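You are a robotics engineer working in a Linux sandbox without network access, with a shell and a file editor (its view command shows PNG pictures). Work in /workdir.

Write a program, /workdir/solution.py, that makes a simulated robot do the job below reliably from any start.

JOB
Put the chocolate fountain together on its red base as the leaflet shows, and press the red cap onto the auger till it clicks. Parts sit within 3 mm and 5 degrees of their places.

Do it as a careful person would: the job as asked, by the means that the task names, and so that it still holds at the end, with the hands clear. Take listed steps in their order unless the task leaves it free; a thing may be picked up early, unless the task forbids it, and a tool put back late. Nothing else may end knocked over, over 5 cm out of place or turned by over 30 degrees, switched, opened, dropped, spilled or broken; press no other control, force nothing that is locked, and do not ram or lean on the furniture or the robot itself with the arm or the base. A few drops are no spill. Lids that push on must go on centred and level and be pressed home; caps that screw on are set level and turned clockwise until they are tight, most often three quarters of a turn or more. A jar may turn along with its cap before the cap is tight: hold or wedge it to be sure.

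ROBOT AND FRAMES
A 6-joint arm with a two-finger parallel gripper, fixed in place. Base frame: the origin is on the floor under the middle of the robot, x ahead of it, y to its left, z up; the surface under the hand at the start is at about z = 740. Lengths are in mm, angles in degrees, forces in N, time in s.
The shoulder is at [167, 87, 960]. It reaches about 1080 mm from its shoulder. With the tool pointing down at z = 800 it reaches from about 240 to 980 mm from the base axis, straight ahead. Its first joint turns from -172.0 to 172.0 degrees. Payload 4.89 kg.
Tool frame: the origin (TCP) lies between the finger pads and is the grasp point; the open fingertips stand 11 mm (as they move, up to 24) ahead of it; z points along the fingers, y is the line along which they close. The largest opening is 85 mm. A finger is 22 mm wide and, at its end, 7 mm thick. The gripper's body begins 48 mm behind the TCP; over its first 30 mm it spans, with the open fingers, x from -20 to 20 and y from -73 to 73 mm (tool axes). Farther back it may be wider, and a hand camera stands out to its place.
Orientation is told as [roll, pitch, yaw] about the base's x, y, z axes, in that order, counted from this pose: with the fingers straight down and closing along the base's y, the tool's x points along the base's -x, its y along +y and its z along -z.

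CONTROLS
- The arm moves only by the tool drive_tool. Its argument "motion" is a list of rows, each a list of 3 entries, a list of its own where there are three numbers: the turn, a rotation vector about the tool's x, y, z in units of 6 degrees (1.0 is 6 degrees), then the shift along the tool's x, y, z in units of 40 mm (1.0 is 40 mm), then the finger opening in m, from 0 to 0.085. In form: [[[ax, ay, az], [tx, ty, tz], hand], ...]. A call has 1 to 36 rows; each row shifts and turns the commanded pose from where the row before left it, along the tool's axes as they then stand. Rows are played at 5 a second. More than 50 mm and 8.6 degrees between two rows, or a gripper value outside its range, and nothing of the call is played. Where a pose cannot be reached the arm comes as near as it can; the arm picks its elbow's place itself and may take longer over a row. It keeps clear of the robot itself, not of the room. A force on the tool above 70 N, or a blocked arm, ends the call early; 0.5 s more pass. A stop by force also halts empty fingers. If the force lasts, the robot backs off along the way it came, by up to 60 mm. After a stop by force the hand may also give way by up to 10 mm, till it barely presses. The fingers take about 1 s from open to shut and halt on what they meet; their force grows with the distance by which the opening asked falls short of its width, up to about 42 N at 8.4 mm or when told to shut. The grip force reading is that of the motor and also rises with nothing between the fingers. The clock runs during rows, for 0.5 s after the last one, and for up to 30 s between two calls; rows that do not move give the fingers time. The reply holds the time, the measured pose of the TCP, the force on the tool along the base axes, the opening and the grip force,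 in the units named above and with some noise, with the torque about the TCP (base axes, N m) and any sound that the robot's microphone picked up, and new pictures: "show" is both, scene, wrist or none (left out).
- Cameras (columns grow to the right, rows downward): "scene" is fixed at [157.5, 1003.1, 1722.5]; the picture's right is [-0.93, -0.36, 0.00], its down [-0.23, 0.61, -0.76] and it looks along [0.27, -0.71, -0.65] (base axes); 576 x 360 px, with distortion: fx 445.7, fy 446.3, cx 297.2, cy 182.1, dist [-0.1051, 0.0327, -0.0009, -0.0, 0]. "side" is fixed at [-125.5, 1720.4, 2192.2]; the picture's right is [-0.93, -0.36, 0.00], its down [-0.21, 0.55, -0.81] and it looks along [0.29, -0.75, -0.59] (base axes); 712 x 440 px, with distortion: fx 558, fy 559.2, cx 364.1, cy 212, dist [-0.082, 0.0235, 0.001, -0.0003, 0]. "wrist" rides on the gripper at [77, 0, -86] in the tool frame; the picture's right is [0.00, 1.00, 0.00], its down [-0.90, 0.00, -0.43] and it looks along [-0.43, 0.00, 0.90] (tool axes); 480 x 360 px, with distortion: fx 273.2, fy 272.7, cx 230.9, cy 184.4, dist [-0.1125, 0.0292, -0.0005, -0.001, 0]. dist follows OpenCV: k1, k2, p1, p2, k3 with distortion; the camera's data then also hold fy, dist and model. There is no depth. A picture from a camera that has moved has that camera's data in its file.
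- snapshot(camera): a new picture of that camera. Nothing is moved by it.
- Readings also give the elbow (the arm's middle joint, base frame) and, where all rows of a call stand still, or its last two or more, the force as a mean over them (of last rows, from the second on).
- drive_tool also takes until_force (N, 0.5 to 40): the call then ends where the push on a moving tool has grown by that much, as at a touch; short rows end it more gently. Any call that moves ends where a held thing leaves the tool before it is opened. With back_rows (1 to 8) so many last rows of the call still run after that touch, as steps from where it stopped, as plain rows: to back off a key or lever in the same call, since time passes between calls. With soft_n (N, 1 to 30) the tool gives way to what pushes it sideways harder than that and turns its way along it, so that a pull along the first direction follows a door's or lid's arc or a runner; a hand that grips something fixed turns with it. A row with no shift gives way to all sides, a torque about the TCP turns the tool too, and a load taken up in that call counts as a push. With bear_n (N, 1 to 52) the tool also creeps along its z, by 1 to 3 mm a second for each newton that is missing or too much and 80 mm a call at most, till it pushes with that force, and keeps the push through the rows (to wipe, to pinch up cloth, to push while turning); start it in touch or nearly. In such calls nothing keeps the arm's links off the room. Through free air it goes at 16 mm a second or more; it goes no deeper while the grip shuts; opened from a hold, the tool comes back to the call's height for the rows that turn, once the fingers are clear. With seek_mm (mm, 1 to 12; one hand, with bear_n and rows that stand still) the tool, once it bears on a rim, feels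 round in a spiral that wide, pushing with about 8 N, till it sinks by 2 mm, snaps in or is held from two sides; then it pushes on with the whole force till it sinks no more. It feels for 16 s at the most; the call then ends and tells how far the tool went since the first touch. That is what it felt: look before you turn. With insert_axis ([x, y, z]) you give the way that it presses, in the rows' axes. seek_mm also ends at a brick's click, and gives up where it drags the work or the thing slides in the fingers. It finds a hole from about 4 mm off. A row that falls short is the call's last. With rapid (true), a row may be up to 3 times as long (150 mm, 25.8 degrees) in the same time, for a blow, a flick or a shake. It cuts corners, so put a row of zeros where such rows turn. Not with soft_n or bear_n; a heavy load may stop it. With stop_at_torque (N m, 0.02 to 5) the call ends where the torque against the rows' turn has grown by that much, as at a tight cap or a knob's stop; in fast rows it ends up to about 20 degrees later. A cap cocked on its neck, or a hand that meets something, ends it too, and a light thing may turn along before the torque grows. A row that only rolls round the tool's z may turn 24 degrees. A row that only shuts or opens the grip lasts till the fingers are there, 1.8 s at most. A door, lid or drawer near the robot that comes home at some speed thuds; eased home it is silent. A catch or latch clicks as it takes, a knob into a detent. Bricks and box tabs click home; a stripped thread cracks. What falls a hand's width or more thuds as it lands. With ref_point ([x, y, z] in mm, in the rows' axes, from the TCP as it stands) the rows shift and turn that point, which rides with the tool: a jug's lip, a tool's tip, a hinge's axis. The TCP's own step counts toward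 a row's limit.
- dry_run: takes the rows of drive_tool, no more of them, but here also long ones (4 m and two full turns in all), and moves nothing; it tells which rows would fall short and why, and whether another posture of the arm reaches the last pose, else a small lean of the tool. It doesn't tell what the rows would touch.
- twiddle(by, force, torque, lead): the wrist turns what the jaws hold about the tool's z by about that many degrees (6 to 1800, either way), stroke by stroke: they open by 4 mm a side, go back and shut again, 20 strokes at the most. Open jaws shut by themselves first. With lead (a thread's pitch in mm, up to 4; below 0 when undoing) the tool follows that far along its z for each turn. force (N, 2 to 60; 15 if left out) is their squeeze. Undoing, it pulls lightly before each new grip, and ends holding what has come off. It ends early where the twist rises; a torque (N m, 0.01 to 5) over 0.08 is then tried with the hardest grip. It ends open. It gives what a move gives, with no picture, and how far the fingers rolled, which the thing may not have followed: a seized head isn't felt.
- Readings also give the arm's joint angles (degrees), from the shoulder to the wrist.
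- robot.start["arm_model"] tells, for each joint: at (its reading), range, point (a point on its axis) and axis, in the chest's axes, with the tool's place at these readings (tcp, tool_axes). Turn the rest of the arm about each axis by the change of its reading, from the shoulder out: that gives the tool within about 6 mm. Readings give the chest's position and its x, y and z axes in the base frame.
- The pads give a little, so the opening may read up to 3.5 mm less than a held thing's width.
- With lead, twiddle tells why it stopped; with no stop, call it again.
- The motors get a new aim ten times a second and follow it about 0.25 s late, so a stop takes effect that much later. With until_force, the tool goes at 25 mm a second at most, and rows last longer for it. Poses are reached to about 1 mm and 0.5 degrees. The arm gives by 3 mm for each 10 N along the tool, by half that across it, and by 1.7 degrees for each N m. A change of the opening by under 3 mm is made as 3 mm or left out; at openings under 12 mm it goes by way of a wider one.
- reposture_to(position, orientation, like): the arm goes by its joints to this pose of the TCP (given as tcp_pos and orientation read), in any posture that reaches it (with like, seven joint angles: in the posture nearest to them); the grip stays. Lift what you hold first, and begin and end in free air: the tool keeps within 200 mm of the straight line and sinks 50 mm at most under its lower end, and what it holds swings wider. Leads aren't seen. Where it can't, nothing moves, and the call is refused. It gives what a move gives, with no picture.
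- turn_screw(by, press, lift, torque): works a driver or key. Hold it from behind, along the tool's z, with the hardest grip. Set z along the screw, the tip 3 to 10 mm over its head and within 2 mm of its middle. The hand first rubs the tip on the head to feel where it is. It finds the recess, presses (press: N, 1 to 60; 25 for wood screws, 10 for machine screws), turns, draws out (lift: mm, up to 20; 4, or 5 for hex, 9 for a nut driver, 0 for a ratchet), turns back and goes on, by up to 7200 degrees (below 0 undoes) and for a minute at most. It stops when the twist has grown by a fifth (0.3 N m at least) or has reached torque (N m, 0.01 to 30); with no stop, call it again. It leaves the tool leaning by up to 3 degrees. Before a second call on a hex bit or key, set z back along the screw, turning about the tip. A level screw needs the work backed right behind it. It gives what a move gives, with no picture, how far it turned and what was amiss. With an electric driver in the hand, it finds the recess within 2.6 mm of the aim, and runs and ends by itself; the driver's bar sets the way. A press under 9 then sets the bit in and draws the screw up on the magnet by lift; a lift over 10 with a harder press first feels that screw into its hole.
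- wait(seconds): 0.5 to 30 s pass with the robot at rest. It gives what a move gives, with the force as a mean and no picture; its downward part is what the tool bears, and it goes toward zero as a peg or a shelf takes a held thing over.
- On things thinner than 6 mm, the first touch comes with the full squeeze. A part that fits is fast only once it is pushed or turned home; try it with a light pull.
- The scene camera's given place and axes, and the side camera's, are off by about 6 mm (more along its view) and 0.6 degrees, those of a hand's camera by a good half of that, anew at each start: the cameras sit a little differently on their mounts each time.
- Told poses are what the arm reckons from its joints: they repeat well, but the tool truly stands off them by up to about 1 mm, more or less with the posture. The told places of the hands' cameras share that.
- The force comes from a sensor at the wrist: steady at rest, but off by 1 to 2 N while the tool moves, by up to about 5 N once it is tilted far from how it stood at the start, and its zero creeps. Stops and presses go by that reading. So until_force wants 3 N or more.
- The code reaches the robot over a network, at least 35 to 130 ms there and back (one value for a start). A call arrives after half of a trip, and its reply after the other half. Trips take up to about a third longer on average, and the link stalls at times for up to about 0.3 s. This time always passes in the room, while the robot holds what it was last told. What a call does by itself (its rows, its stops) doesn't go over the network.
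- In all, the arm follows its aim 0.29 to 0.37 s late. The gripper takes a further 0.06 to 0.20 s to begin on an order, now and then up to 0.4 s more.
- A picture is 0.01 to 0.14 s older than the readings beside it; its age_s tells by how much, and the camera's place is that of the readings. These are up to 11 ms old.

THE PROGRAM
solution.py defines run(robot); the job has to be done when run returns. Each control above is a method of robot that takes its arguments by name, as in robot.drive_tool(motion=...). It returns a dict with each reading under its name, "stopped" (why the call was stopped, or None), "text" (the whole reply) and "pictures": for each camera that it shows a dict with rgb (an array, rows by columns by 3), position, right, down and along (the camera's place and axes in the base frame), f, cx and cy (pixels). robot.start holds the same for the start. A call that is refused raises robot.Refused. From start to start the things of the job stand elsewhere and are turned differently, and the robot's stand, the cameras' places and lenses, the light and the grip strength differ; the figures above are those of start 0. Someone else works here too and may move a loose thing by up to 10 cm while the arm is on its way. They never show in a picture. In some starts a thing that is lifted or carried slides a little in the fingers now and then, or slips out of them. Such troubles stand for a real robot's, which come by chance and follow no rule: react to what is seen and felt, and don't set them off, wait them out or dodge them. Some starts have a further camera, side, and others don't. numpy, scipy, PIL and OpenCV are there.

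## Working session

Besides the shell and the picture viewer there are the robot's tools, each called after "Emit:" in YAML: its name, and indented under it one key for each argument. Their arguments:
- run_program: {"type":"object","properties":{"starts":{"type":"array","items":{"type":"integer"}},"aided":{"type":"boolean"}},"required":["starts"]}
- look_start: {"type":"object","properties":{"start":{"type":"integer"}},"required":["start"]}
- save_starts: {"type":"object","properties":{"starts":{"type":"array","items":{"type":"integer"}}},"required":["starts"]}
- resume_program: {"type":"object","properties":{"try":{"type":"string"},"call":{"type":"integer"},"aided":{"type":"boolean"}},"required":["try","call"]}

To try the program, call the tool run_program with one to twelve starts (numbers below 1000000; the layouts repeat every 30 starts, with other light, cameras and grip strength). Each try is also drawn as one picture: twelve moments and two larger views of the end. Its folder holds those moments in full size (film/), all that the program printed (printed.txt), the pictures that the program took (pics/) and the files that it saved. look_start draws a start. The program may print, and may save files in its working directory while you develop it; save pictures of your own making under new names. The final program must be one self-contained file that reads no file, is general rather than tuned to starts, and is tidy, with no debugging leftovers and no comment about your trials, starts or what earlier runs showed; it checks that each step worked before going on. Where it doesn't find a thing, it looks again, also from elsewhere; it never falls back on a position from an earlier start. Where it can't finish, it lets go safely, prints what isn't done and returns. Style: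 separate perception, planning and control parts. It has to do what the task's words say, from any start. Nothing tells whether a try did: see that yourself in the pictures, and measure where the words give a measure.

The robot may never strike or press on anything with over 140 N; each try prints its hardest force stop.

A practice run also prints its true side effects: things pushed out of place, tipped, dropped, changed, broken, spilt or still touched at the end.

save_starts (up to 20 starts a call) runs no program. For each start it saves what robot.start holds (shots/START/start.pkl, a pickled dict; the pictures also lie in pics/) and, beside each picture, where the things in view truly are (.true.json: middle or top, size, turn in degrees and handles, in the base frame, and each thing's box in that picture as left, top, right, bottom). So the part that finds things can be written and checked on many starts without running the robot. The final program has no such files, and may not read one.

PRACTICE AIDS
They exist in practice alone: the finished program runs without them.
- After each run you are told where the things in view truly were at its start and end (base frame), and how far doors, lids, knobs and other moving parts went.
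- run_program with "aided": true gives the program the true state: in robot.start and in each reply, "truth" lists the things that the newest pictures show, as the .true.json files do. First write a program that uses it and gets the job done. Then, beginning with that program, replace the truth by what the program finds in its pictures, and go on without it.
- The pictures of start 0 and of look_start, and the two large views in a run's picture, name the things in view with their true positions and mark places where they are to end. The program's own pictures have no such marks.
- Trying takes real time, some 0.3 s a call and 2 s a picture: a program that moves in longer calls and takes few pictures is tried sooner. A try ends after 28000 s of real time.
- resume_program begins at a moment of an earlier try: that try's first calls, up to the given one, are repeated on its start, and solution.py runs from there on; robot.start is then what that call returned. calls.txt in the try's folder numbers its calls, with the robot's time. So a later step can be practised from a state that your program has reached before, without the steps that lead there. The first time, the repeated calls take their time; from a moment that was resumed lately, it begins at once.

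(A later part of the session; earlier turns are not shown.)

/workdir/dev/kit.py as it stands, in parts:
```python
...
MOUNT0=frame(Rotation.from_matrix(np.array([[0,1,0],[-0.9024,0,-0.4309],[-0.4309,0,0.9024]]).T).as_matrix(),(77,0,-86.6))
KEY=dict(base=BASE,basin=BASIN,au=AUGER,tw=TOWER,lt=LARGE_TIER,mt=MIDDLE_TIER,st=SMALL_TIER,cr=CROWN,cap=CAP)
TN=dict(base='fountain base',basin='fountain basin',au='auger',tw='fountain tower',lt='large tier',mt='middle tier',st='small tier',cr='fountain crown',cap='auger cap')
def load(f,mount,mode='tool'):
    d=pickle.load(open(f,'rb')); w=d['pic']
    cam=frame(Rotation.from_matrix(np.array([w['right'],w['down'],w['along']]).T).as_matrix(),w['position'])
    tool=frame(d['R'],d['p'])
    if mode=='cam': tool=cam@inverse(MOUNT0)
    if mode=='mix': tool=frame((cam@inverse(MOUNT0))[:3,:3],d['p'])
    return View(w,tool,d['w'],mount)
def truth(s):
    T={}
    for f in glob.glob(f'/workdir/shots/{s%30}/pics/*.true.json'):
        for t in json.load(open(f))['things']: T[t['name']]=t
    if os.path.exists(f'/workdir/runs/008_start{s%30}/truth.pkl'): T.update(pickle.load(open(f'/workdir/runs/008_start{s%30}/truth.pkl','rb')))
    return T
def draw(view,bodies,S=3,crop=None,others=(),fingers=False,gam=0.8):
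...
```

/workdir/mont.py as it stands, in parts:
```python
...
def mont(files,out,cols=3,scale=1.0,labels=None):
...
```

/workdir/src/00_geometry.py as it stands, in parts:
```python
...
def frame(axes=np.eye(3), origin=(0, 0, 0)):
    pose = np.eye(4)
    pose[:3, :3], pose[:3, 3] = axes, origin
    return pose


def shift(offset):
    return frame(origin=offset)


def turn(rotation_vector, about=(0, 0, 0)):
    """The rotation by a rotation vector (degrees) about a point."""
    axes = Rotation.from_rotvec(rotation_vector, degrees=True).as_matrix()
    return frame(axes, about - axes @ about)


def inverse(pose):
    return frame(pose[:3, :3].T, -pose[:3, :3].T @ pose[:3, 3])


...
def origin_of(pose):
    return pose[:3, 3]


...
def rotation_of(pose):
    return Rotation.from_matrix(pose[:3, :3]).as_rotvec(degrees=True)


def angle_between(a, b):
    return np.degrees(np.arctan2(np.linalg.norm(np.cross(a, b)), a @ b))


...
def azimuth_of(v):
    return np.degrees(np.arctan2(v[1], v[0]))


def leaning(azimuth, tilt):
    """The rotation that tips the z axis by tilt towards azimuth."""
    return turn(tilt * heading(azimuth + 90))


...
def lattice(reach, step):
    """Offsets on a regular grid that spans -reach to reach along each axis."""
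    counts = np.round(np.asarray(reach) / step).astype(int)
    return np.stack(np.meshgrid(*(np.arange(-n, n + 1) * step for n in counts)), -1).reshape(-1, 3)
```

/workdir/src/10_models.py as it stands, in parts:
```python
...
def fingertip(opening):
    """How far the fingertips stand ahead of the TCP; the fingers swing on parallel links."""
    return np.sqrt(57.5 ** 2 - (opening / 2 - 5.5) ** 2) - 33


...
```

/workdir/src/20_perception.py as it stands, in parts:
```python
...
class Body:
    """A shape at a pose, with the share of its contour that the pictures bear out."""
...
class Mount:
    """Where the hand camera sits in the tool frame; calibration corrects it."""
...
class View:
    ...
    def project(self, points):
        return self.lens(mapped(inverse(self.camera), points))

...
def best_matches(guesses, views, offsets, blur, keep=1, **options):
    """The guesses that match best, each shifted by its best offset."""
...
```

```bash
cd /workdir && cat dev/lib0.py && cat dev/e5.py && cat dev/e6.py && cat mont.py && cat runs/007_start7/log.txt | head -80
```

```text
import numpy as np, cv2, pickle, os, json
from scipy.spatial.transform import Rotation as Rot
R0=np.diag([-1.,1.,-1.])
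def R_of(o): return Rot.from_euler('xyz',o,degrees=True).as_matrix()@R0
def o_of(R): return Rot.from_matrix(R@R0).as_euler('xyz',degrees=True)
def unit(v): v=np.array(v,float); return v/np.linalg.norm(v)
CAMP=np.array([77.,0,-86]); CAMR=np.array([[0,1,0],[-0.9024,0,-0.4309],[-0.4309,0,0.9024]]).T
class Arm:
    def __init__(s,robot):
        s.r=robot; s.take(robot.start); s.hand=0.085; s.n=0
    def take(s,d):
        s.d=d; s.p=np.array(d['tcp_pos'],float); s.R=R_of(d['orientation']); return d
    def rows(s,p,R,step=40,ang=7,hand=None,p0=None,R0_=None):
        p0=s.p if p0 is None else p0; Ra=s.R if R0_ is None else R0_
        rv=Rot.from_matrix(Ra.T@R).as_rotvec(degrees=True)
        n=int(max(1,np.ceil(np.linalg.norm(p-p0)/step),np.ceil(np.linalg.norm(rv)/ang)))
        out=[]
        for i in range(n):
            Ri=Ra@Rot.from_rotvec(rv*i/n,degrees=True).as_matrix()
            out.append([list(map(float,rv/n/6)),list(map(float,Ri.T@(p-p0)/n/40)),s.hand if hand is None else hand])
        return out
    def go(s,p,R=None,step=40,hand=None,still=2,**k):
        R=s.R if R is None else R
        if hand is not None: s.hand=hand
        rows=s.rows(np.array(p,float),R,step)+[[[0,0,0],[0,0,0],s.hand]]*still
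        while rows:
            d=s.take(s.r.drive_tool(motion=rows[:36],**k)); rows=rows[36:]
            if d['stopped']: print('STOP',d['stopped']); break
        return d
    def snap(s,name,cam='wrist'):
        d=s.r.snapshot(camera=cam); pic=d['pictures'][cam]
        pickle.dump(dict(pic=pic,p=s.p,R=s.R,truth=d.get('truth'),w=s.d['grip_width']),open(name+'.pkl','wb'))
        cv2.imwrite(name+'.png',pic['rgb'][:,:,::-1]); return pic
def look_pose(target,dist,along,right):
    a=unit(along); r=np.array(right,float); r=unit(r-a*(r@a)); d=np.cross(a,r)
    Rc=np.array([r,d,a]).T; R=Rc@CAMR.T
    u,_,vt=np.linalg.svd(R); R=u@vt
    return np.array(target,float)-a*dist-R@CAMP,R
class Arm2(Arm):
    def __init__(s,robot):
        super().__init__(robot); s.ap=s.p.copy(); s.aR=s.R.copy()
    def go(s,p,R=None,step=40,hand=None,still=0,**k):
        R=s.aR if R is None else R; p=np.array(p,float)
        if hand is not None: s.hand=hand
        rows=s.rows(p,R,step,p0=s.ap,R0_=s.aR)+[[[0,0,0],[0,0,0],s.hand]]*still
        s.ap,s.aR=p,R
        while rows:
            d=s.take(s.r.drive_tool(motion=rows[:36],**k)); rows=rows[36:]
            if d['stopped']: s.ap,s.aR=s.p.copy(),s.R.copy(); break
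        return d
    def grip(s,w): return s.go(s.ap,hand=w/1000,still=2)
    def pr(s,n):
        d=s.d; ex={k:v for k,v in d.items() if k not in('text','truth','pictures','t','tcp_pos','orientation','force','torque','grip_width','grasp_force','joint angles','elbow','chest position','chest axes','mean force','stopped') and not k.startswith('joints allow')}
        open('log.txt','a').write(' '.join(map(str,(n,d['t'],d['tcp_pos'],d['orientation'],'F',d['force'],d['torque'],'w',d['grip_width'],d['grasp_force'],d['stopped'],ex or '','\n'))))
def tip(w): return 11+np.sqrt(57.5**2-(w/2-5.5)**2)-44
def run(robot):
    a=Arm2(robot)
    B=np.array([659.1,33.0,749])
    P=[('basin',(626.94,256.24),58.4,8,62,30),('au',(803,154),24,120,70,22),('tw',(805.5,233.5),32.4,118,65.5,160),('lt',(648.8,-316.05),51,21,108.5,105),('mt',(561,-122.4),45,20,136.5,75),('st',(774.7,-271.15),39,20,164.5,50),('cr',(747.5,-172.2),54,10,199.5,28)]
    for n,c,w,zt,seat,ins in P:
        zg=zt+tip(w); H=1170 if n=='tw' else 1080
        a.go([a.ap[0],a.ap[1],1080],R0); a.go([c[0],c[1],1080],hand=(w+16)/1000); a.go([c[0],c[1],749+zg+60],still=2); a.snap(n+'_pre')
        a.go([c[0],c[1],749+zg],step=10,until_force=6); a.pr(n+' down')
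        a.grip(0); a.pr('grip'); off=np.array([c[0],c[1],749])-a.p
        a.snap(n+'_grip')
        a.go(a.ap+[0,0,40],step=8); a.go([c[0],c[1],max(H,749+zg+seat+ins+30)],still=3); a.pr('lifted'); a.snap(n+'_lift')
        T=B+[0,0,seat]-off
        a.go([T[0],T[1],a.ap[2]]); a.go(T+[0,0,ins+8],still=3); a.pr('hover'); a.snap(n+'_hover')
        a.go(T+[0,0,-5],step=3,until_force=6); a.pr('insert gap %.1f'%(a.p[2]-T[2]))
        if a.p[2]-T[2]>4 and n!='lt':
            a.go(a.ap,still=4,bear_n=10,seek_mm=4); a.pr('seek gap %.1f'%(a.p[2]-T[2]))
            if a.p[2]-T[2]>4: a.go(np.r_[a.ap[:2],T[2]-5],step=3,until_force=6); a.pr('insert gap %.1f'%(a.p[2]-T[2]))
        a.snap(n+'_in')
        a.grip(w+14); a.pr('open'); a.go(a.ap+[0,0,30],step=10); a.go([a.ap[0],a.ap[1],1080],still=2); a.snap(n+'_done')
def run(robot):
    a=Arm2(robot)
    T={}
    def snap(n):
        d=a.go(a.ap,still=1,show='wrist'); pic=d['pictures']['wrist']
        for t in d['truth']: T[t['name']]=t
        pickle.dump(dict(pic=pic,p=a.p,R=a.R,w=d['grip_width'],q=d['joint angles']),open(n+'.pkl','wb'))
    a.go([a.ap[0],a.ap[1],1110])
    for k,y in enumerate((-280,-60,160,380)):
        a.go([620,y,1085],R_of([0,10,0]),still=2); snap('ov%d'%k)
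    pickle.dump(T,open('truth.pkl','wb'))
    if FULL:
        def view(n,tgt,dist,o):
            R=R_of(o); Rc=R@CAMR; p=np.array(tgt)-dist*unit(Rc@[0,-0.12,1])-R@CAMP
            z=max(p[2],960)
            a.go([a.ap[0],a.ap[1],max(z,a.ap[2])]); a.go([p[0],p[1],max(z,a.ap[2])],R); a.go(p,still=2); snap(n)
        B=np.array(T['fountain base']['centre'])+[0,0,18]; az=np.degrees(np.arctan2(B[1],B[0]))-12
        for k,(yaw,pt) in enumerate([(0,15),(0,-15),(70,0),(140,10),(70,-20),(-70,-20),(-70,15),(-140,10),(-60,0)]):
            view('cal%d'%k,B,270,[0,pt,yaw+az])
        a.go(a.ap,R_of([0,0,0]))
        for n,key in [('fountain basin','basin'),('fountain tower','tw'),('auger','au'),('auger cap','cap'),('fountain crown','cr'),('small tier','st'),('large tier','lt'),('middle tier','mt')]:
            if n not in T: continue
            c=np.array(T[n]['centre']); top=T[n]['foot_top_z'][1]
            z=max(top+70,935 if key in('cap','cr','basin') else 850); z=z+30 if c[0]>860 and z>900 else z
            for k,(dx,dy) in enumerate([(-25,-45),(-25,45)]):
                a.go([a.ap[0],a.ap[1],max(975,a.ap[2])]); a.go([c[0]+dx,c[1]+dy,975],R_of([0,-8 if c[0]>850 else 0,0])); a.go([c[0]+dx,c[1]+dy,z],still=2); snap(key+str(k))
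        a.go([a.ap[0],a.ap[1],1000]); a.go([400,0,1000],R_of([0,10,0]),still=2); snap('fing85'); a.grip(30); snap('fing30')
        pickle.dump(T,open('truth.pkl','wb'))
import sys,cv2,numpy as np
def mont(files,out,cols=3,scale=1.0,labels=None):
    ims=[cv2.imread(f) if isinstance(f,str) else f for f in files]
    ims=[cv2.resize(i,None,fx=scale,fy=scale,interpolation=cv2.INTER_CUBIC) for i in ims]
    h=max(i.shape[0] for i in ims); w=max(i.shape[1] for i in ims)
    rows=(len(ims)+cols-1)//cols
    M=np.zeros((rows*h,cols*w,3),np.uint8)
    for k,i in enumerate(ims):
        M[k//cols*h:k//cols*h+i.shape[0],k%cols*w:k%cols*w+i.shape[1]]=i
        if labels: cv2.putText(M,str(labels[k]),(k%cols*w+4,k//cols*h+16),0,0.55,(0,255,255),2)
    cv2.imwrite(out,M)
if __name__=='__main__':
    mont(sys.argv[4:],sys.argv[1],int(sys.argv[2]),float(sys.argv[3]),[f.split('/')[-1] if 'shots' not in f else f.split('/')[1] for f in sys.argv[4:]])
basin down 10.5 [626.6, 256.1, 776.7] [0.0, 0.0, 0.0] F [-0.7, 0.2, 0.6] [-0.04, -0.09, 0.01] w 74.5 0.1 None  
grip 12.4 [626.6, 256.1, 776.6] [0.0, 0.0, 0.0] F [-0.6, 0.7, 1.1] [0.0, -0.04, 0.06] w 58.1 34.1 None  
lifted 16.9 [626.4, 256.2, 1080.3] [0.0, 0.0, 0.0] F [-0.5, 0.8, -2.5] [-0.11, -0.1, 0.01] w 58.1 34.3 None  
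hover 21.5 [658.0, 33.3, 876.7] [0.0, 0.0, 0.0] F [-0.7, 0.2, -1.4] [-0.01, -0.11, 0.05] w 58.1 33.9 None  
insert gap 4.0 25.0 [658.5, 33.1, 842.6] [0.0, 0.0, 0.0] F [-0.5, -0.1, -1.3] [0.02, -0.07, 0.03] w 58.1 33.6 stopped in row 14: the force on the tool changed by as much as was asked; the commanded pose now lies on the row's line, as far along as the tool got {'stopped in row 14': "the force on the tool changed by as much as was asked; the commanded pose now lies on the row's line, as far along as the tool got"} 
open 26.6 [658.6, 33.1, 842.8] [0.0, 0.0, 0.0] F [-0.4, -0.1, 0.6] [0.02, -0.07, 0.03] w 72.4 0.1 None  
au down 38.1 [803.1, 153.9, 893.2] [0.0, 0.0, 0.0] F [0.4, 0.0, 0.9] [-0.03, 0.06, 0.03] w 40.2 0.0 None  
grip 40.0 [803.1, 153.9, 893.2] [0.0, 0.0, 0.0] F [0.7, -0.2, 0.9] [0.01, 0.1, 0.03] w 24.1 34.5 None  
lifted 44.0 [803.0, 153.9, 1080.0] [0.0, 0.0, 0.0] F [-0.5, 0.4, -0.1] [-0.06, -0.07, 0.03] w 24.1 35.1 None  
hover 47.7 [659.2, 33.2, 993.2] [0.0, 0.0, 0.0] F [-0.8, 0.1, 0.7] [-0.02, -0.13, 0.03] w 24.1 34.7 None  
insert gap -0.4 51.0 [658.9, 32.9, 962.8] [0.0, -0.1, 0.0] F [0.7, -0.1, 0.9] [0.04, -0.04, 0.05] w 24.1 34.9 stopped in row 12: the force on the tool changed by as much as was asked; the commanded pose now lies on the row's line, as far along as the tool got {'stopped in row 12': "the force on the tool changed by as much as was asked; the commanded pose now lies on the row's line, as far along as the tool got"} 
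open 52.8 [658.9, 32.9, 962.9] [0.0, -0.1, 0.0] F [0.2, 0.1, 0.3] [-0.01, 0.03, 0.04] w 38.5 0.0 None  
tw down 65.0 [805.6, 232.5, 890.8] [0.0, 0.1, 0.0] F [0.0, 0.3, 0.4] [-0.07, 0.0, 0.01] w 48.3 0.0 None  
grip 67.9 [805.3, 233.7, 891.0] [-0.1, 0.0, 0.0] F [0.6, 0.2, 0.5] [-0.19, 0.01, 0.02] w 32.9 34.7 None  
lifted 72.2 [805.9, 234.2, 1169.7] [0.0, 0.1, 0.0] F [0.2, -0.1, -1.4] [0.0, 0.0, 0.03] w 32.9 34.6 None  
hover 76.1 [659.2, 33.8, 1124.3] [0.0, 0.1, 0.0] F [0.5, 0.3, -0.3] [-0.08, 0.07, 0.02] w 32.9 34.8 None  
insert gap 0.1 89.2 [659.3, 33.6, 956.6] [0.0, 0.0, 0.0] F [-0.3, 0.1, 0.0] [-0.04, -0.08, 0.04] w 32.9 34.3 stopped in row 22: the force on the tool changed by as much as was asked; the commanded pose now lies on the row's line, as far along as the tool got {'stopped in row 22': "the force on the tool changed by as much as was asked; the commanded pose now lies on the row's line, as far along as the tool got"} 
open 90.9 [659.3, 33.6, 956.6] [0.0, 0.0, 0.0] F [-0.3, 0.5, 1.0] [-0.1, -0.03, 0.03] w 46.5 0.0 None  
lt down 103.0 [647.8, -316.0, 790.8] [0.0, 0.0, 0.0] F [0.4, -0.5, 0.9] [0.05, 0.07, 0.03] w 67.2 0.0 None  
grip 104.7 [647.7, -315.9, 790.9] [0.1, 0.0, 0.0] F [-0.4, -0.3, 1.3] [0.04, -0.03, 0.03] w 52.1 33.9 None  
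lifted 109.2 [648.1, -316.1, 1080.2] [0.1, 0.0, 0.0] F [0.0, -0.2, -0.9] [0.0, 0.0, 0.03] w 52.1 34.4 None  
hover 113.6 [657.0, 32.3, 1012.5] [0.1, 0.0, 0.0] F [-0.3, 0.1, 0.0] [-0.05, -0.07, 0.05] w 52.1 33.6 None  
insert gap 23.4 120.7 [657.5, 32.5, 922.8] [0.1, 0.0, 0.0] F [-0.7, -0.4, 1.7] [0.08, -0.1, 0.06] w 52.1 33.6 stopped in row 33: the force on the tool changed by as much as was asked; the commanded pose now lies on the row's line, as far along as the tool got {'stopped in row 33': "the force on the tool changed by as much as was asked; the commanded pose now lies on the row's line, as far along as the tool got"} 
open 122.5 [657.5, 32.5, 922.8] [0.1, 0.0, 0.0] F [-0.4, -0.9, 1.0] [0.11, -0.06, 0.06] w 65.1 0.1 None  
mt down 134.0 [560.0, -122.6, 791.0] [0.1, 0.0, 0.0] F [0.0, 0.5, 1.0] [-0.11, 0.01, 0.03] w 61.2 0.2 None  
grip 135.8 [560.0, -122.4, 791.1] [0.1, 0.0, 0.0] F [0.2, 0.0, 1.2] [-0.06, 0.0, 0.02] w 46.5 34.3 None  
lifted 140.4 [560.2, -121.9, 1079.8] [0.1, 0.0, 0.0] F [-0.5, -0.4, -0.4] [0.04, -0.05, 0.04] w 46.5 33.5 None  
hover 143.9 [657.9, 33.9, 1010.7] [0.1, 0.0, 0.0] F [0.6, -0.4, 0.3] [0.02, 0.1, 0.02] w 46.5 34.7 None  
insert gap -0.5 150.9 [657.8, 33.4, 927.1] [0.1, 0.0, 0.0] F [0.2, 0.4, 1.5] [-0.1, 0.01, 0.03] w 46.5 34.0 stopped in row 30: the force on the tool changed by as much as was asked; the commanded pose now lies on the row's line, as far along as the tool got {'stopped in row 30': "the force on the tool changed by as much as was asked; the commanded pose now lies on the row's line, as far along as the tool got"} 
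open 152.9 [657.8, 33.4, 927.1] [0.1, 0.0, 0.0] F [0.3, 0.3, 0.9] [-0.09, 0.06, 0.03] w 59.5 0.1 None  
st down 165.2 [774.4, -271.0, 792.6] [-0.1, 0.2, 0.0] F [-0.5, 0.0, 0.9] [-0.02, -0.08, 0.03] w 55.6 0.1 None  
grip 166.9 [774.4, -270.9, 792.7] [-0.1, 0.2, 0.0] F [-0.5, 0.0, 0.7] [-0.02, -0.08, 0.02] w 40.2 34.5 None  
lifted 171.4 [774.8, -269.5, 1081.3] [-0.1, 0.2, 0.0] F [-0.3, -0.2, -0.7] [-0.02, -0.06, 0.03] w 40.2 35.0 None  
hover 175.7 [658.0, 33.9, 1015.9] [-0.1, 0.2, 0.0] F [0.4, -0.3, 0.5] [0.03, 0.05, 0.04] w 40.2 34.4 None  
insert gap -1.6 181.1 [658.9, 33.6, 955.6] [-0.1, 0.2, 0.0] F [-0.1, 0.1, 1.1] [-0.06, -0.04, 0.06] w 40.2 34.8 stopped in row 21: the force on the tool changed by as much as was asked; the commanded pose now lies on the row's line, as far along as the tool got {'stopped in row 21': "the force on the tool changed by as much as was asked; the commanded pose now lies on the row's line, as far along as the tool got"} 
open 182.9 [658.9, 33.6, 955.6] [-0.1, 0.2, 0.0] F [-0.2, 0.4, 0.7] [-0.09, -0.03, 0.06] w 53.5 0.1 None  
cr down 194.8 [747.3, -172.2, 779.8] [0.1, -0.2, 0.0] F [-0.3, -0.3, 1.5] [0.02, -0.05, 0.02] w 70.3 0.0 None  
grip 196.7 [747.3, -172.1, 779.9] [0.1, -0.2, 0.0] F [-0.6, -0.2, 1.6] [0.0, -0.08, 0.03] w 53.9 34.1 None  
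lifted 201.2 [747.2, -171.7, 1080.2] [0.1, -0.2, 0.0] F [0.1, -0.2, -0.6] [0.01, 0.01, 0.02] w 53.5 33.0 None  
hover 205.0 [658.6, 33.0, 1015.0] [0.1, -0.3, 0.0] F [0.1, -0.3, 0.4] [0.02, 0.03, 0.04] w 53.5 33.1 None  
insert gap 0.6 208.6 [658.8, 33.0, 980.0] [0.1, -0.3, 0.0] F [0.3, -0.1, 0.7] [-0.01, -0.01, 0.04] w 53.5 33.0 stopped in row 14: the force on the tool changed by as much as was asked; the commanded pose now lies on the row's line, as far along as the tool got {'stopped in row 14': "the force on the tool changed by as much as was asked; the commanded pose now lies on the row's line, as far along as the tool got"} 
open 210.4 [658.8, 32.9, 980.0] [0.1, -0.3, 0.0] F [0.4, -0.2, 0.3] [0.01, 0.04, 0.04] w 68.2 0.1 None  
```

View /workdir/start0/pics/000_scene.png

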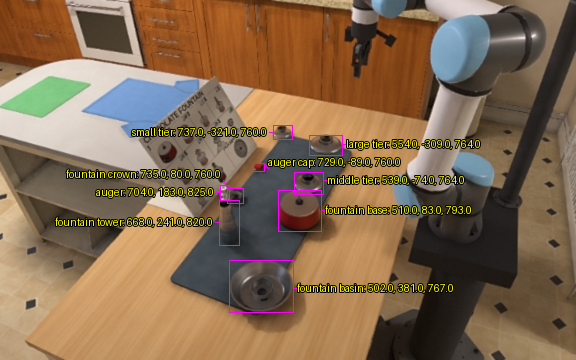

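```bash
cd /workdir && python -c "
from mont import mont
import pickle,cv2
ims=[]
for s in (4,2):
  for k in range(4):
    d=pickle.load(open(f'runs/008_start{s}/ov{k}.pkl','rb')); ims.append(d['pic']['rgb'][:,:,::-1].copy())
mont(ims,'v/a.png',4)
d=pickle.load(open('shots/0/start.pkl','rb')); print(d.keys()); print(d['arm_model']); print({k:(v if k!='rgb' else v.shape) for k,v in d['pictures']['wrist'].items()})
print(pickle.load(open('runs/008_start4/truth.pkl','rb')))
"
```

```text
dict_keys(['stopped', 'text', 't', 'tcp_pos', 'orientation', 'force', 'torque', 'grip_width', 'grasp_force', 'joint angles', 'elbow', 'chest position', 'chest axes', 'pictures', 'arm_model'])
{'at': [-51.02, -8.37, 0.0, 102.58, 94.24, 90.0, -51.02], 'range': [[-170.0, 170.0], [-95.0, 112.0], [0.0, 0.0], [2.0, 164.0], [-66.0, 273.0], [-170.0, 170.0], [-175.0, 175.0]], 'point': [[60.0, 0.0, 0.0], [167.3, 86.8, 0.0], [167.3, 86.8, 0.0], [26.5, 52.5, 420.5], [272.5, -251.4, 391.7], [371.2, -171.5, 391.7], [434.1, -249.3, 291.7]], 'axis': [[0.0, 0.0, 1.0], [0.7774, 0.629, 0.0], [0.0, 0.0, 0.0], [0.7774, 0.629, 0.0], [-0.7774, -0.629, 0.0], [-0.629, 0.7774, -0.0005], [0.0004, -0.0004, -1.0]], 'slides': [False, False, False, False, False, False, False], 'tcp': [434.2, -249.4, 149.7], 'tool_axes': [[-1.0, 0.0, -0.0004], [0.0, 1.0, -0.0004], [0.0004, -0.0004, -1.0]]}
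{'position': array([ 356.5, -249.5, 1196.3]), 'right': array([ 2.0e-04,  1.0e+00, -1.5e-03]), 'down': array([9.024e-01, 5.000e-04, 4.309e-01]), 'along': array([ 0.4309, -0.0015, -0.9024]), 'f': 273.2, 'cx': 230.9, 'cy': 184.4, 'fy': 272.7, 'dist': array([-0.1125,  0.0292, -0.0005, -0.001 ,  0.    ]), 'model': 'radial', 'age_s': 0.108, 'rgb': (360, 480, 3)}
{'fountain base': {'name': 'fountain base', 'centre': [570.0, 131.0, 793.0], 'size': [130.0, 130.0, 88.0], 'yaw': 78.0, 'tilt': 0, 'foot_top_z': [749.0, 837.0]}, 'fountain basin': {'name': 'fountain basin', 'centre': [592.0, 495.0, 767.0], 'size': [160.0, 160.0, 36.0], 'yaw': -174.0, 'tilt': 0, 'foot_top_z': [749.0, 785.0]}, 'auger': {'name': 'auger', 'centre': [742.0, 294.0, 825.0], 'size': [24.0, 24.0, 152.0], 'yaw': -89.0, 'tilt': 0, 'foot_top_z': [749.0, 901.0]}, 'fountain tower': {'name': 'fountain tower', 'centre': [846.0, 226.0, 808.0], 'size': [51.0, 51.0, 142.0], 'yaw': 14.0, 'tilt': 42, 'foot_top_z': [735.0, 881.0]}, 'large tier': {'name': 'large tier', 'centre': [551.0, -198.0, 762.0], 'size': [120.0, 120.0, 30.0], 'yaw': -142.0, 'tilt': 7, 'foot_top_z': [738.0, 786.0]}, 'middle tier': {'name': 'middle tier', 'centre': [571.0, -21.0, 764.0], 'size': [98.0, 98.0, 30.0], 'yaw': -11.0, 'tilt': 0, 'foot_top_z': [749.0, 779.0]}, 'small tier': {'name': 'small tier', 'centre': [737.0, -158.0, 764.0], 'size': [76.0, 76.0, 30.0], 'yaw': 47.0, 'tilt': 0, 'foot_top_z': [749.0, 779.0]}, 'fountain crown': {'name': 'fountain crown', 'centre': [756.0, -44.0, 760.0], 'size': [54.0, 54.0, 22.0], 'yaw': -150.0, 'tilt': 0, 'foot_top_z': [749.0, 771.0]}, 'auger cap': {'name': 'auger cap', 'centre': [745.0, 152.0, 760.0], 'size': [22.0, 22.0, 28.0], 'yaw': 164.0, 'tilt': 90, 'foot_top_z': [749.0, 771.0]}, 'dark draining board':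 {'name': 'dark draining board', 'centre': [650.0, 166.0, 754.0], 'size': [760.0, 280.0, 29.0], 'yaw': -89.0, 'tilt': 0, 'foot_top_z': [740.0, 769.0]}, 'fountain leaflet': {'name': 'fountain leaflet', 'centre': [939.0, 138.0, 873.0], 'size': [420.0, 193.0, 265.0], 'yaw': -91.0, 'tilt': 0, 'foot_top_z': [740.0, 1005.0]}}
```

View /workdir/v/a.png

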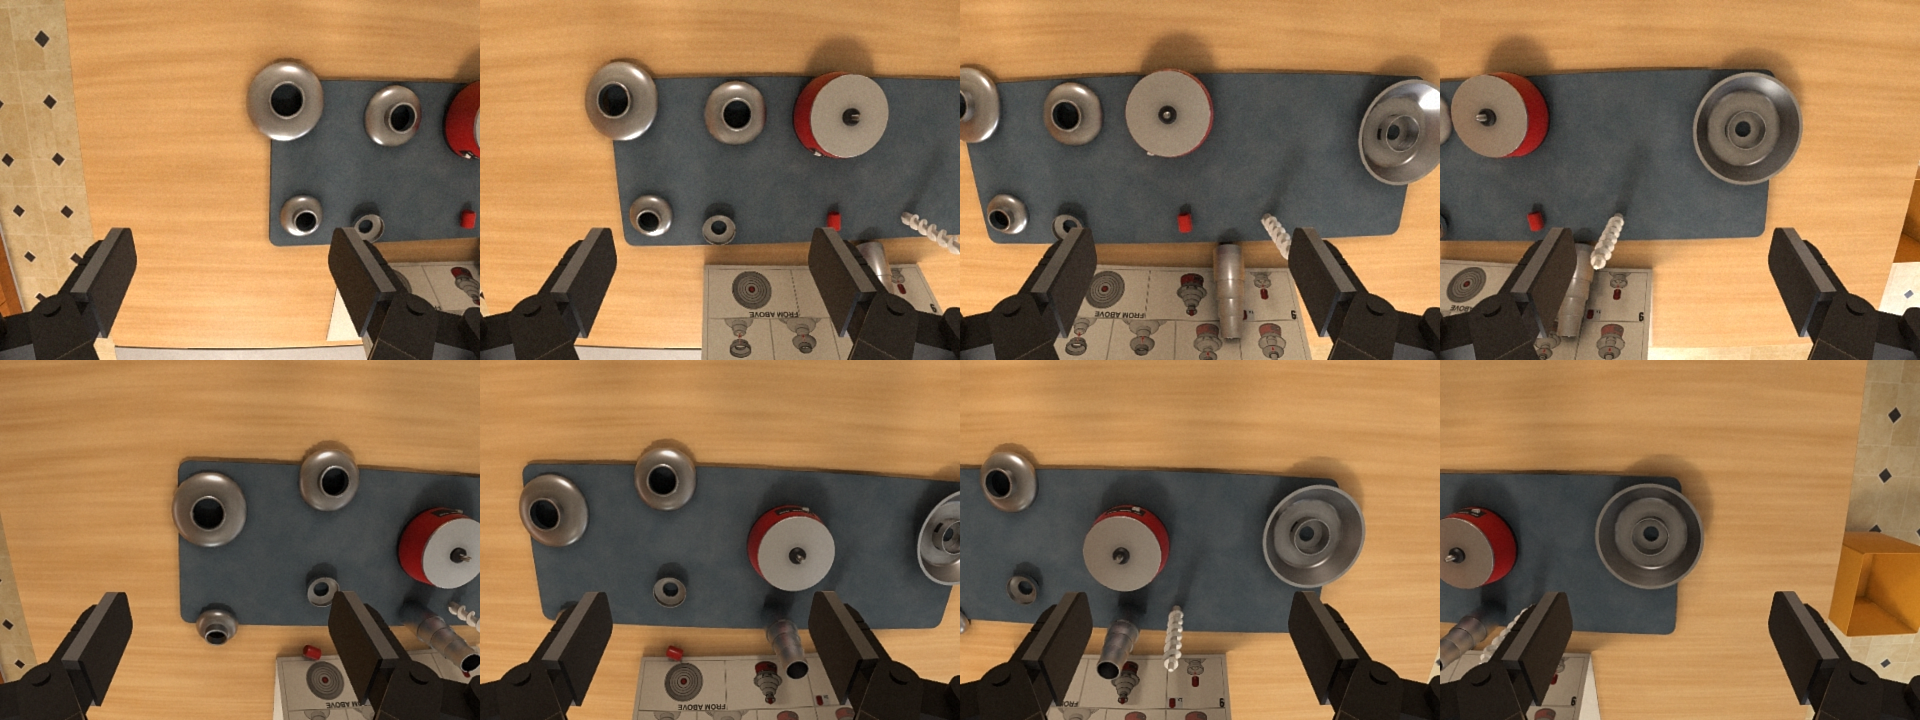

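```bash
cd /workdir && tail -3 runs/007_start7/calls.txt && cat > /tmp/a.py <<'E'
exec(open('/workdir/dev/kit.py').read())
T=truth(7)
for k in T: print(T[k])
cals=pickle.load(open('dev/cals.pkl','rb'))
m=Mount(cals[7,'tool'][0]); print(cals[7,'tool'][1])
V=[load(f'runs/008_start7/cap{k}.pkl',m) for k in (0,1)]
t=T['auger cap']
G=[Body(CAP_SHAPE,shift(t['centre'])@leaning(a,90)@shift(-14*Z)) for a in range(0,360,10)]
B=best_matches(G,V,lattice((2,2,0),1),2.0,keep=6,tone='red')
B=[fit([b],V)[0] for b in B]
for b in B: print(b.middle,azimuth_of(b.axis),b.axis,b.support)
mont([draw(v,[B[0]],6,40) for v in V]+[draw(v,[],6)[...][int(v.project(B[0].middle)[1]-40)*6:int(v.project(B[0].middle)[1]+40)*6,int(v.project(B[0].middle)[0]-40)*6:int(v.project(B[0].middle)[0]+40)*6] for v in V],'v/a.png',4)
E
python /tmp/a.py
```

```text
132 211.7 s drive_tool
133 213.2 s drive_tool
134 213.3 s snapshot
{'name': 'fountain base', 'centre': [659.0, 33.0, 793.0], 'size': [130.0, 130.0, 88.0], 'yaw': -92.0, 'tilt': 0, 'foot_top_z': [749.0, 837.0]}
{'name': 'fountain basin', 'centre': [627.0, 256.0, 767.0], 'size': [160.0, 160.0, 36.0], 'yaw': -170.0, 'tilt': 0, 'foot_top_z': [749.0, 785.0]}
{'name': 'auger', 'centre': [803.0, 154.0, 825.0], 'size': [24.0, 24.0, 152.0], 'yaw': -92.0, 'tilt': 0, 'foot_top_z': [749.0, 901.0]}
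{'name': 'fountain tower', 'centre': [806.0, 234.0, 820.0], 'size': [51.0, 51.0, 142.0], 'yaw': -92.0, 'tilt': 0, 'foot_top_z': [749.0, 891.0]}
{'name': 'large tier', 'centre': [649.0, -316.0, 764.0], 'size': [120.0, 120.0, 30.0], 'yaw': -103.0, 'tilt': 0, 'foot_top_z': [749.0, 779.0]}
{'name': 'middle tier', 'centre': [561.0, -122.0, 764.0], 'size': [98.0, 98.0, 30.0], 'yaw': -22.0, 'tilt': 0, 'foot_top_z': [749.0, 779.0]}
{'name': 'small tier', 'centre': [775.0, -271.0, 764.0], 'size': [76.0, 76.0, 30.0], 'yaw': -92.0, 'tilt': 0, 'foot_top_z': [749.0, 779.0]}
{'name': 'fountain crown', 'centre': [748.0, -172.0, 760.0], 'size': [54.0, 54.0, 22.0], 'yaw': 94.0, 'tilt': 0, 'foot_top_z': [749.0, 771.0]}
{'name': 'auger cap', 'centre': [788.0, -4.0, 760.0], 'size': [22.0, 22.0, 28.0], 'yaw': -149.0, 'tilt': 90, 'foot_top_z': [749.0, 771.0]}
{'name': 'dark draining board', 'centre': [704.0, 32.0, 754.0], 'size': [760.0, 280.0, 29.0], 'yaw': -92.0, 'tilt': 0, 'foot_top_z': [740.0, 769.0]}
{'name': 'fountain leaflet', 'centre': [978.0, 26.0, 873.0], 'size': [420.0, 193.0, 265.0], 'yaw': -90.0, 'tilt': 0, 'foot_top_z': [740.0, 1005.0]}
[[  1.    -0.    -0.   659.53]
 [  0.     1.     0.    33.1 ]
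 [  0.    -0.     1.   748.67]
 [  0.     0.     0.     1.  ]]
[788.18  -4.39 761.41] -119.31780671214658 [-0.49 -0.87 -0.01] 0.5865448246874777
[788.06  -3.88 762.53] 61.566284940838166 [0.48 0.88 0.04] 0.44513854149505744
[788.26  -3.78 762.31] 60.81763095500406 [0.49 0.87 0.08] 0.42385695642307175
[787.88  -4.59 761.86] -120.22183219339546 [-0.5  -0.86  0.01] 0.5839409167867567
[788.17  -4.36 761.48] -119.02775409608078 [-0.49 -0.87 -0.01] 0.5618391413444367
[788.27  -3.67 762.35] 62.91152816342719 [0.45 0.89 0.09] 0.4762134426938205
```

View /workdir/v/a.png

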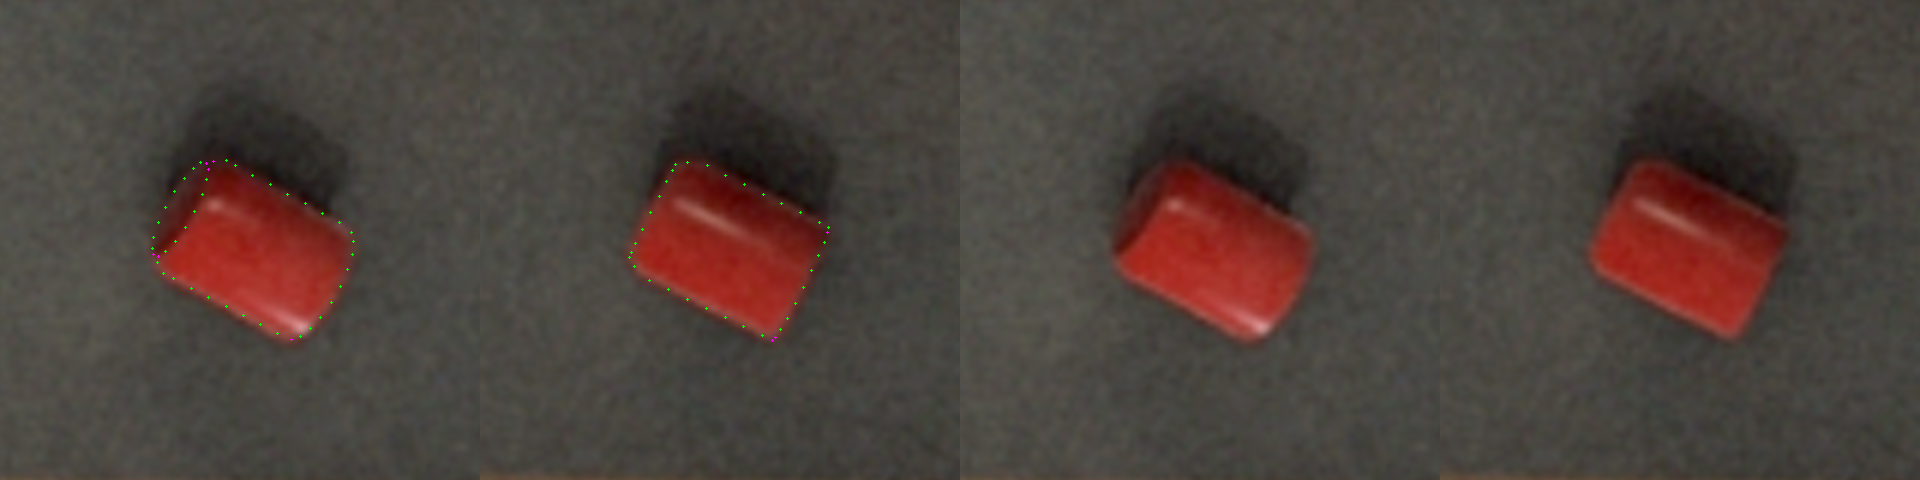

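```bash
cd /workdir && cat > /tmp/a.py <<'E'
exec(open('/workdir/dev/kit.py').read())
cals=pickle.load(open('dev/cals.pkl','rb'))
ims=[]
for s in (7,23):
  m=Mount(cals[s,'tool'][0]); print(origin_of(m.pose))
  for w in (85,30):
    v=load(f'runs/008_start{s}/fing{w}.pkl',m); print(v.opening,fingertip(v.opening))
    ims.append(draw(v,[],2,fingers=True,gam=0.5)[380:])
mont(ims,'v/a.png',2)
E
python /tmp/a.py
```

```text
[ 79.59  -0.76 -88.92]
85.0 11.014202253363628
30.4 23.675920812987236
[ 75.27   4.3  -74.41]
85.3 10.88766911103847
29.9 23.71814083694916
```

View /workdir/v/a.png

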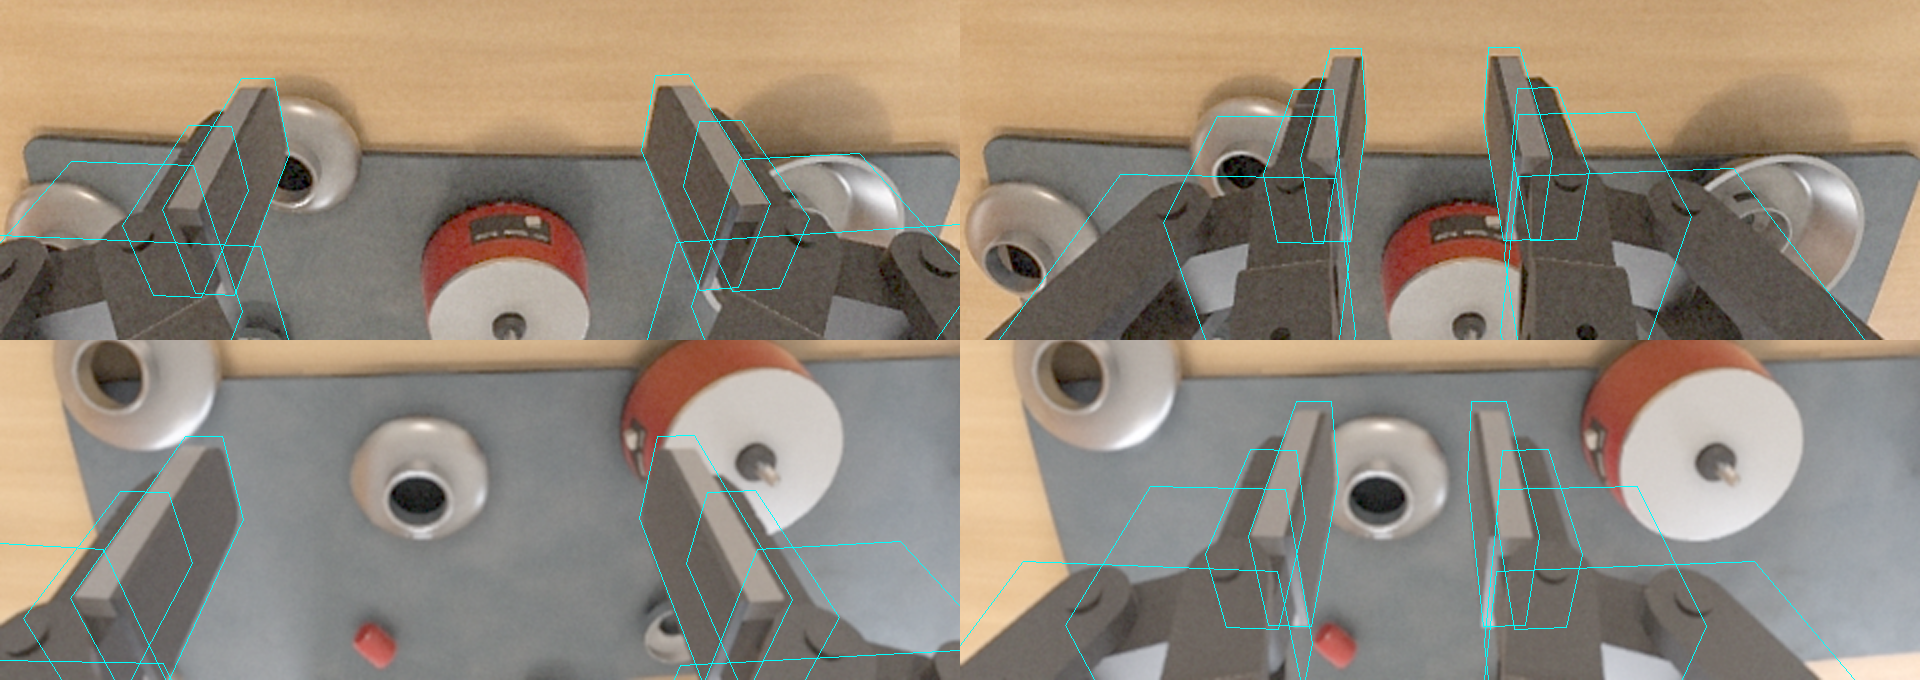

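```bash
cd /workdir && cat > /tmp/a.py <<'E'
exec(open('/workdir/dev/kit.py').read())
cals=pickle.load(open('dev/cals.pkl','rb'))
for s in (2,3,4,7,10,14,23,28,30,31,60,61):
    d=pickle.load(open(f'shots/{s}/start.pkl','rb')); w=d['pictures']['wrist']
    cam=frame(Rotation.from_matrix(np.array([w['right'],w['down'],w['along']]).T).as_matrix(),w['position'])
    tool=frame(Rotation.from_euler('xyz',d['orientation'],degrees=True).as_matrix(),d['tcp_pos'])@TOOL_DOWN
    m=inverse(tool)@cam
    print(s,origin_of(m),rotation_of(inverse(MOUNT0)@m),origin_of(cals[s,'tool'][0]) if (s,'tool') in cals else '',w['f'],w['rgb'].shape,d['tcp_pos'],d['orientation'],d['chest position'],d['joint angles'])
E
python /tmp/a.py
cat > dev/t_shape.py <<'E'
exec(open('/workdir/dev/kit.py').read())
cals=pickle.load(open('dev/cals.pkl','rb'))
ims=[]
for key in sys.argv[1:]:
  for s in (7,2,3,4,10,14,23,28):
    m=Mount(cals[s,'tool'][0]); t=truth(s)[TN[key]]; sh=KEY[key].shape
    V=[load(f'runs/008_start{s}/{key}{k}.pkl',m) for k in (0,1)]
    G=[Body(sh,shift(t['centre'])@leaning(a,t['tilt'])@turn(Z*r)@shift(-sh.middle)) for a in (range(0,360,15) if t['tilt'] else [0]) for r in (range(0,360,20) if key=='au' else [0])]
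    B=best_matches(G,V,lattice((2,2,2),1),2.0,keep=3)
    b=max((fit([b],V)[0] for b in B),key=lambda b:b.support)
    print(key,s,'sup %.2f'%b.support,b.middle-t['centre'],'tilt %.1f/%d'%(angle_between(b.axis,Z),t['tilt']))
    if s in (7,4): ims+=[draw(v,[b],3,80) for v in V]
mont(ims,'v/a.png',4)
E
python dev/t_shape.py basin au tw
```

```text
2 [ 76.25   0.2  -86.87] [-0.14 -0.08 -0.07] [ 73.53   0.58 -79.68] 273.2 (360, 480, 3) [587.0, 19.6, 1012.3] [0.0, 0.1, 0.0] [-0.1, 0.0, 960.0] [-12.6, 5.4, 0.0, 103.8, 109.1, 90.0, -12.6]
3 [ 77.1   1.2 -86.8] [ 0.06 -0.08 -0.09] [ 77.55  -1.54 -86.63] 273.2 (360, 480, 3) [544.2, 134.7, 1032.3] [0.0, 0.0, 0.0] [0.1, 0.1, 960.0] [0.1, 1.1, 0.0, 105.3, 106.4, 90.0, 0.1]
4 [ 76.2  -0.6 -86.7] [-0.03  0.05  0.03] [ 74.45  -0.42 -83.62] 273.2 (360, 480, 3) [390.7, 462.6, 1103.6] [0.0, 0.0, 0.0] [0.0, -0.1, 960.1] [40.8, 8.4, 0.0, 86.7, 95.1, 90.0, 40.8]
7 [ 77.5  -0.2 -86.8] [ 0.04  0.01 -0.09] [ 79.59  -0.76 -88.92] 273.2 (360, 480, 3) [392.7, -250.6, 1038.1] [0.0, 0.0, 0.0] [-0.0, 0.0, 960.0] [-55.7, -11.7, 0.0, 115.8, 104.2, 90.0, -55.7]
10 [ 76.7   -0.75 -87.  ] [0.05 0.01 0.05] [ 78.08   1.25 -84.65] 273.2 (360, 480, 3) [410.9, -466.8, 1115.5] [-0.1, 0.0, 0.0] [-0.1, 0.1, 960.1] [-66.3, 10.4, 0.0, 82.6, 93.1, 90.0, -66.3]
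14 [ 76.95  -0.9  -87.13] [ 0.09 -0.07 -0.01] [ 74.24  -0.03 -84.8 ] 273.2 (360, 480, 3) [544.1, 134.2, 1083.6] [0.0, -0.1, 0.0] [-0.0, -0.1, 959.7] [0.0, -0.5, 0.0, 99.2, 98.7, 90.0, 0.0]
23 [ 75.8  -0.1 -86.6] [ 0.    0.02 -0.02] [ 75.27   4.3  -74.41] 273.2 (360, 480, 3) [553.6, 86.0, 1118.5] [0.0, 0.0, 0.0] [-0.0, 0.0, 960.1] [-5.6, -1.1, 0.0, 94.7, 93.6, 90.0, -5.7]
28 [ 77.85   0.   -86.66] [ 0.    0.01 -0.06] [ 79.34  -0.88 -88.51] 273.2 (360, 480, 3) [489.7, 365.0, 1104.3] [0.0, 0.1, 0.0] [-0.1, -0.2, 959.9] [26.6, 7.7, 0.0, 87.3, 95.0, 90.0, 26.6]
30 [ 76.8   0.9 -87.2] [ 0.11 -0.01 -0.04]  273.2 (360, 480, 3) [329.8, -290.1, 1065.5] [0.0, 0.0, 0.0] [-0.0, -0.0, 959.8] [-66.8, -15.6, 0.0, 114.7, 99.1, 90.0, -66.9]
31 [ 77.5   0.2 -86.5] [-0.02 -0.03 -0.03]  273.2 (360, 480, 3) [465.6, 110.5, 1116.1] [0.0, 0.0, 0.0] [0.0, -0.0, 959.9] [-3.3, -12.7, 0.0, 105.1, 92.5, 90.0, -3.4]
60 [ 76.15  -0.53 -86.83] [-0.04  0.05 -0.06]  273.2 (360, 480, 3) [382.9, 239.7, 1101.2] [0.0, -0.1, -0.1] [0.1, -0.2, 959.9] [17.2, -15.3, 0.0, 109.2, 94.0, 90.1, 17.2]
61 [ 77.05   0.75 -86.57] [-0.02  0.03 -0.02]  273.2 (360, 480, 3) [554.5, 182.4, 1025.7] [-0.1, 0.1, 0.0] [-0.0, -0.1, 959.8] [5.6, 4.8, 0.0, 102.4, 107.1, 90.1, 5.6]
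basin 7 sup 0.83 [0.14 0.18 0.89] tilt 0.2/0
basin 2 sup 0.85 [-0.95  0.28 -0.06] tilt 0.1/0
basin 3 sup 0.71 [-0.25 -0.1   1.27] tilt 0.4/0
basin 4 sup 0.81 [ 0.16 -0.26  1.37] tilt 0.2/0
basin 10 sup 0.74 [ 0.62 -0.29  0.48] tilt 0.2/0
basin 14 sup 0.83 [-0.37  0.02  1.07] tilt 0.2/0
basin 23 sup 0.70 [-0.11  0.38  0.22] tilt 0.1/0
basin 28 sup 0.82 [-0.38  0.39 -0.14] tilt 9.1/9
au 7 sup 0.62 [-0.04 -0.65  0.44] tilt 0.2/0
au 2 sup 0.63 [-0.97  0.55  0.26] tilt 0.2/0
au 3 sup 0.58 [-0.59 -0.22  1.29] tilt 0.1/0
au 4 sup 0.59 [ 0.09 -0.67  1.53] tilt 0.1/0
au 10 sup 0.55 [ 0.42 -0.05  0.84] tilt 0.2/0
au 14 sup 0.60 [-0.87  0.    1.59] tilt 0.1/0
au 23 sup 0.54 [0.06 0.04 0.47] tilt 0.3/0
au 28 sup 0.55 [-0.87 -0.16  0.31] tilt 0.1/0
tw 7 sup 0.44 [-0.63 -0.57  0.53] tilt 0.4/0
tw 2 sup 0.36 [-0.96 -0.12  0.47] tilt 0.2/0
tw 3 sup 0.37 [-0.85 -0.06  1.  ] tilt 0.5/0
tw 4 sup 0.41 [ 1.93 -0.   -1.39] tilt 43.0/42
tw 10 sup 0.36 [ 0.76 -0.27  0.93] tilt 42.2/44
tw 14 sup 0.39 [0.05 0.68 0.7 ] tilt 0.2/0
tw 23 sup 0.39 [ 2.59 -0.07 -1.55] tilt 43.5/43
tw 28 sup 0.37 [-0.99  0.64  0.52] tilt 0.2/0
```

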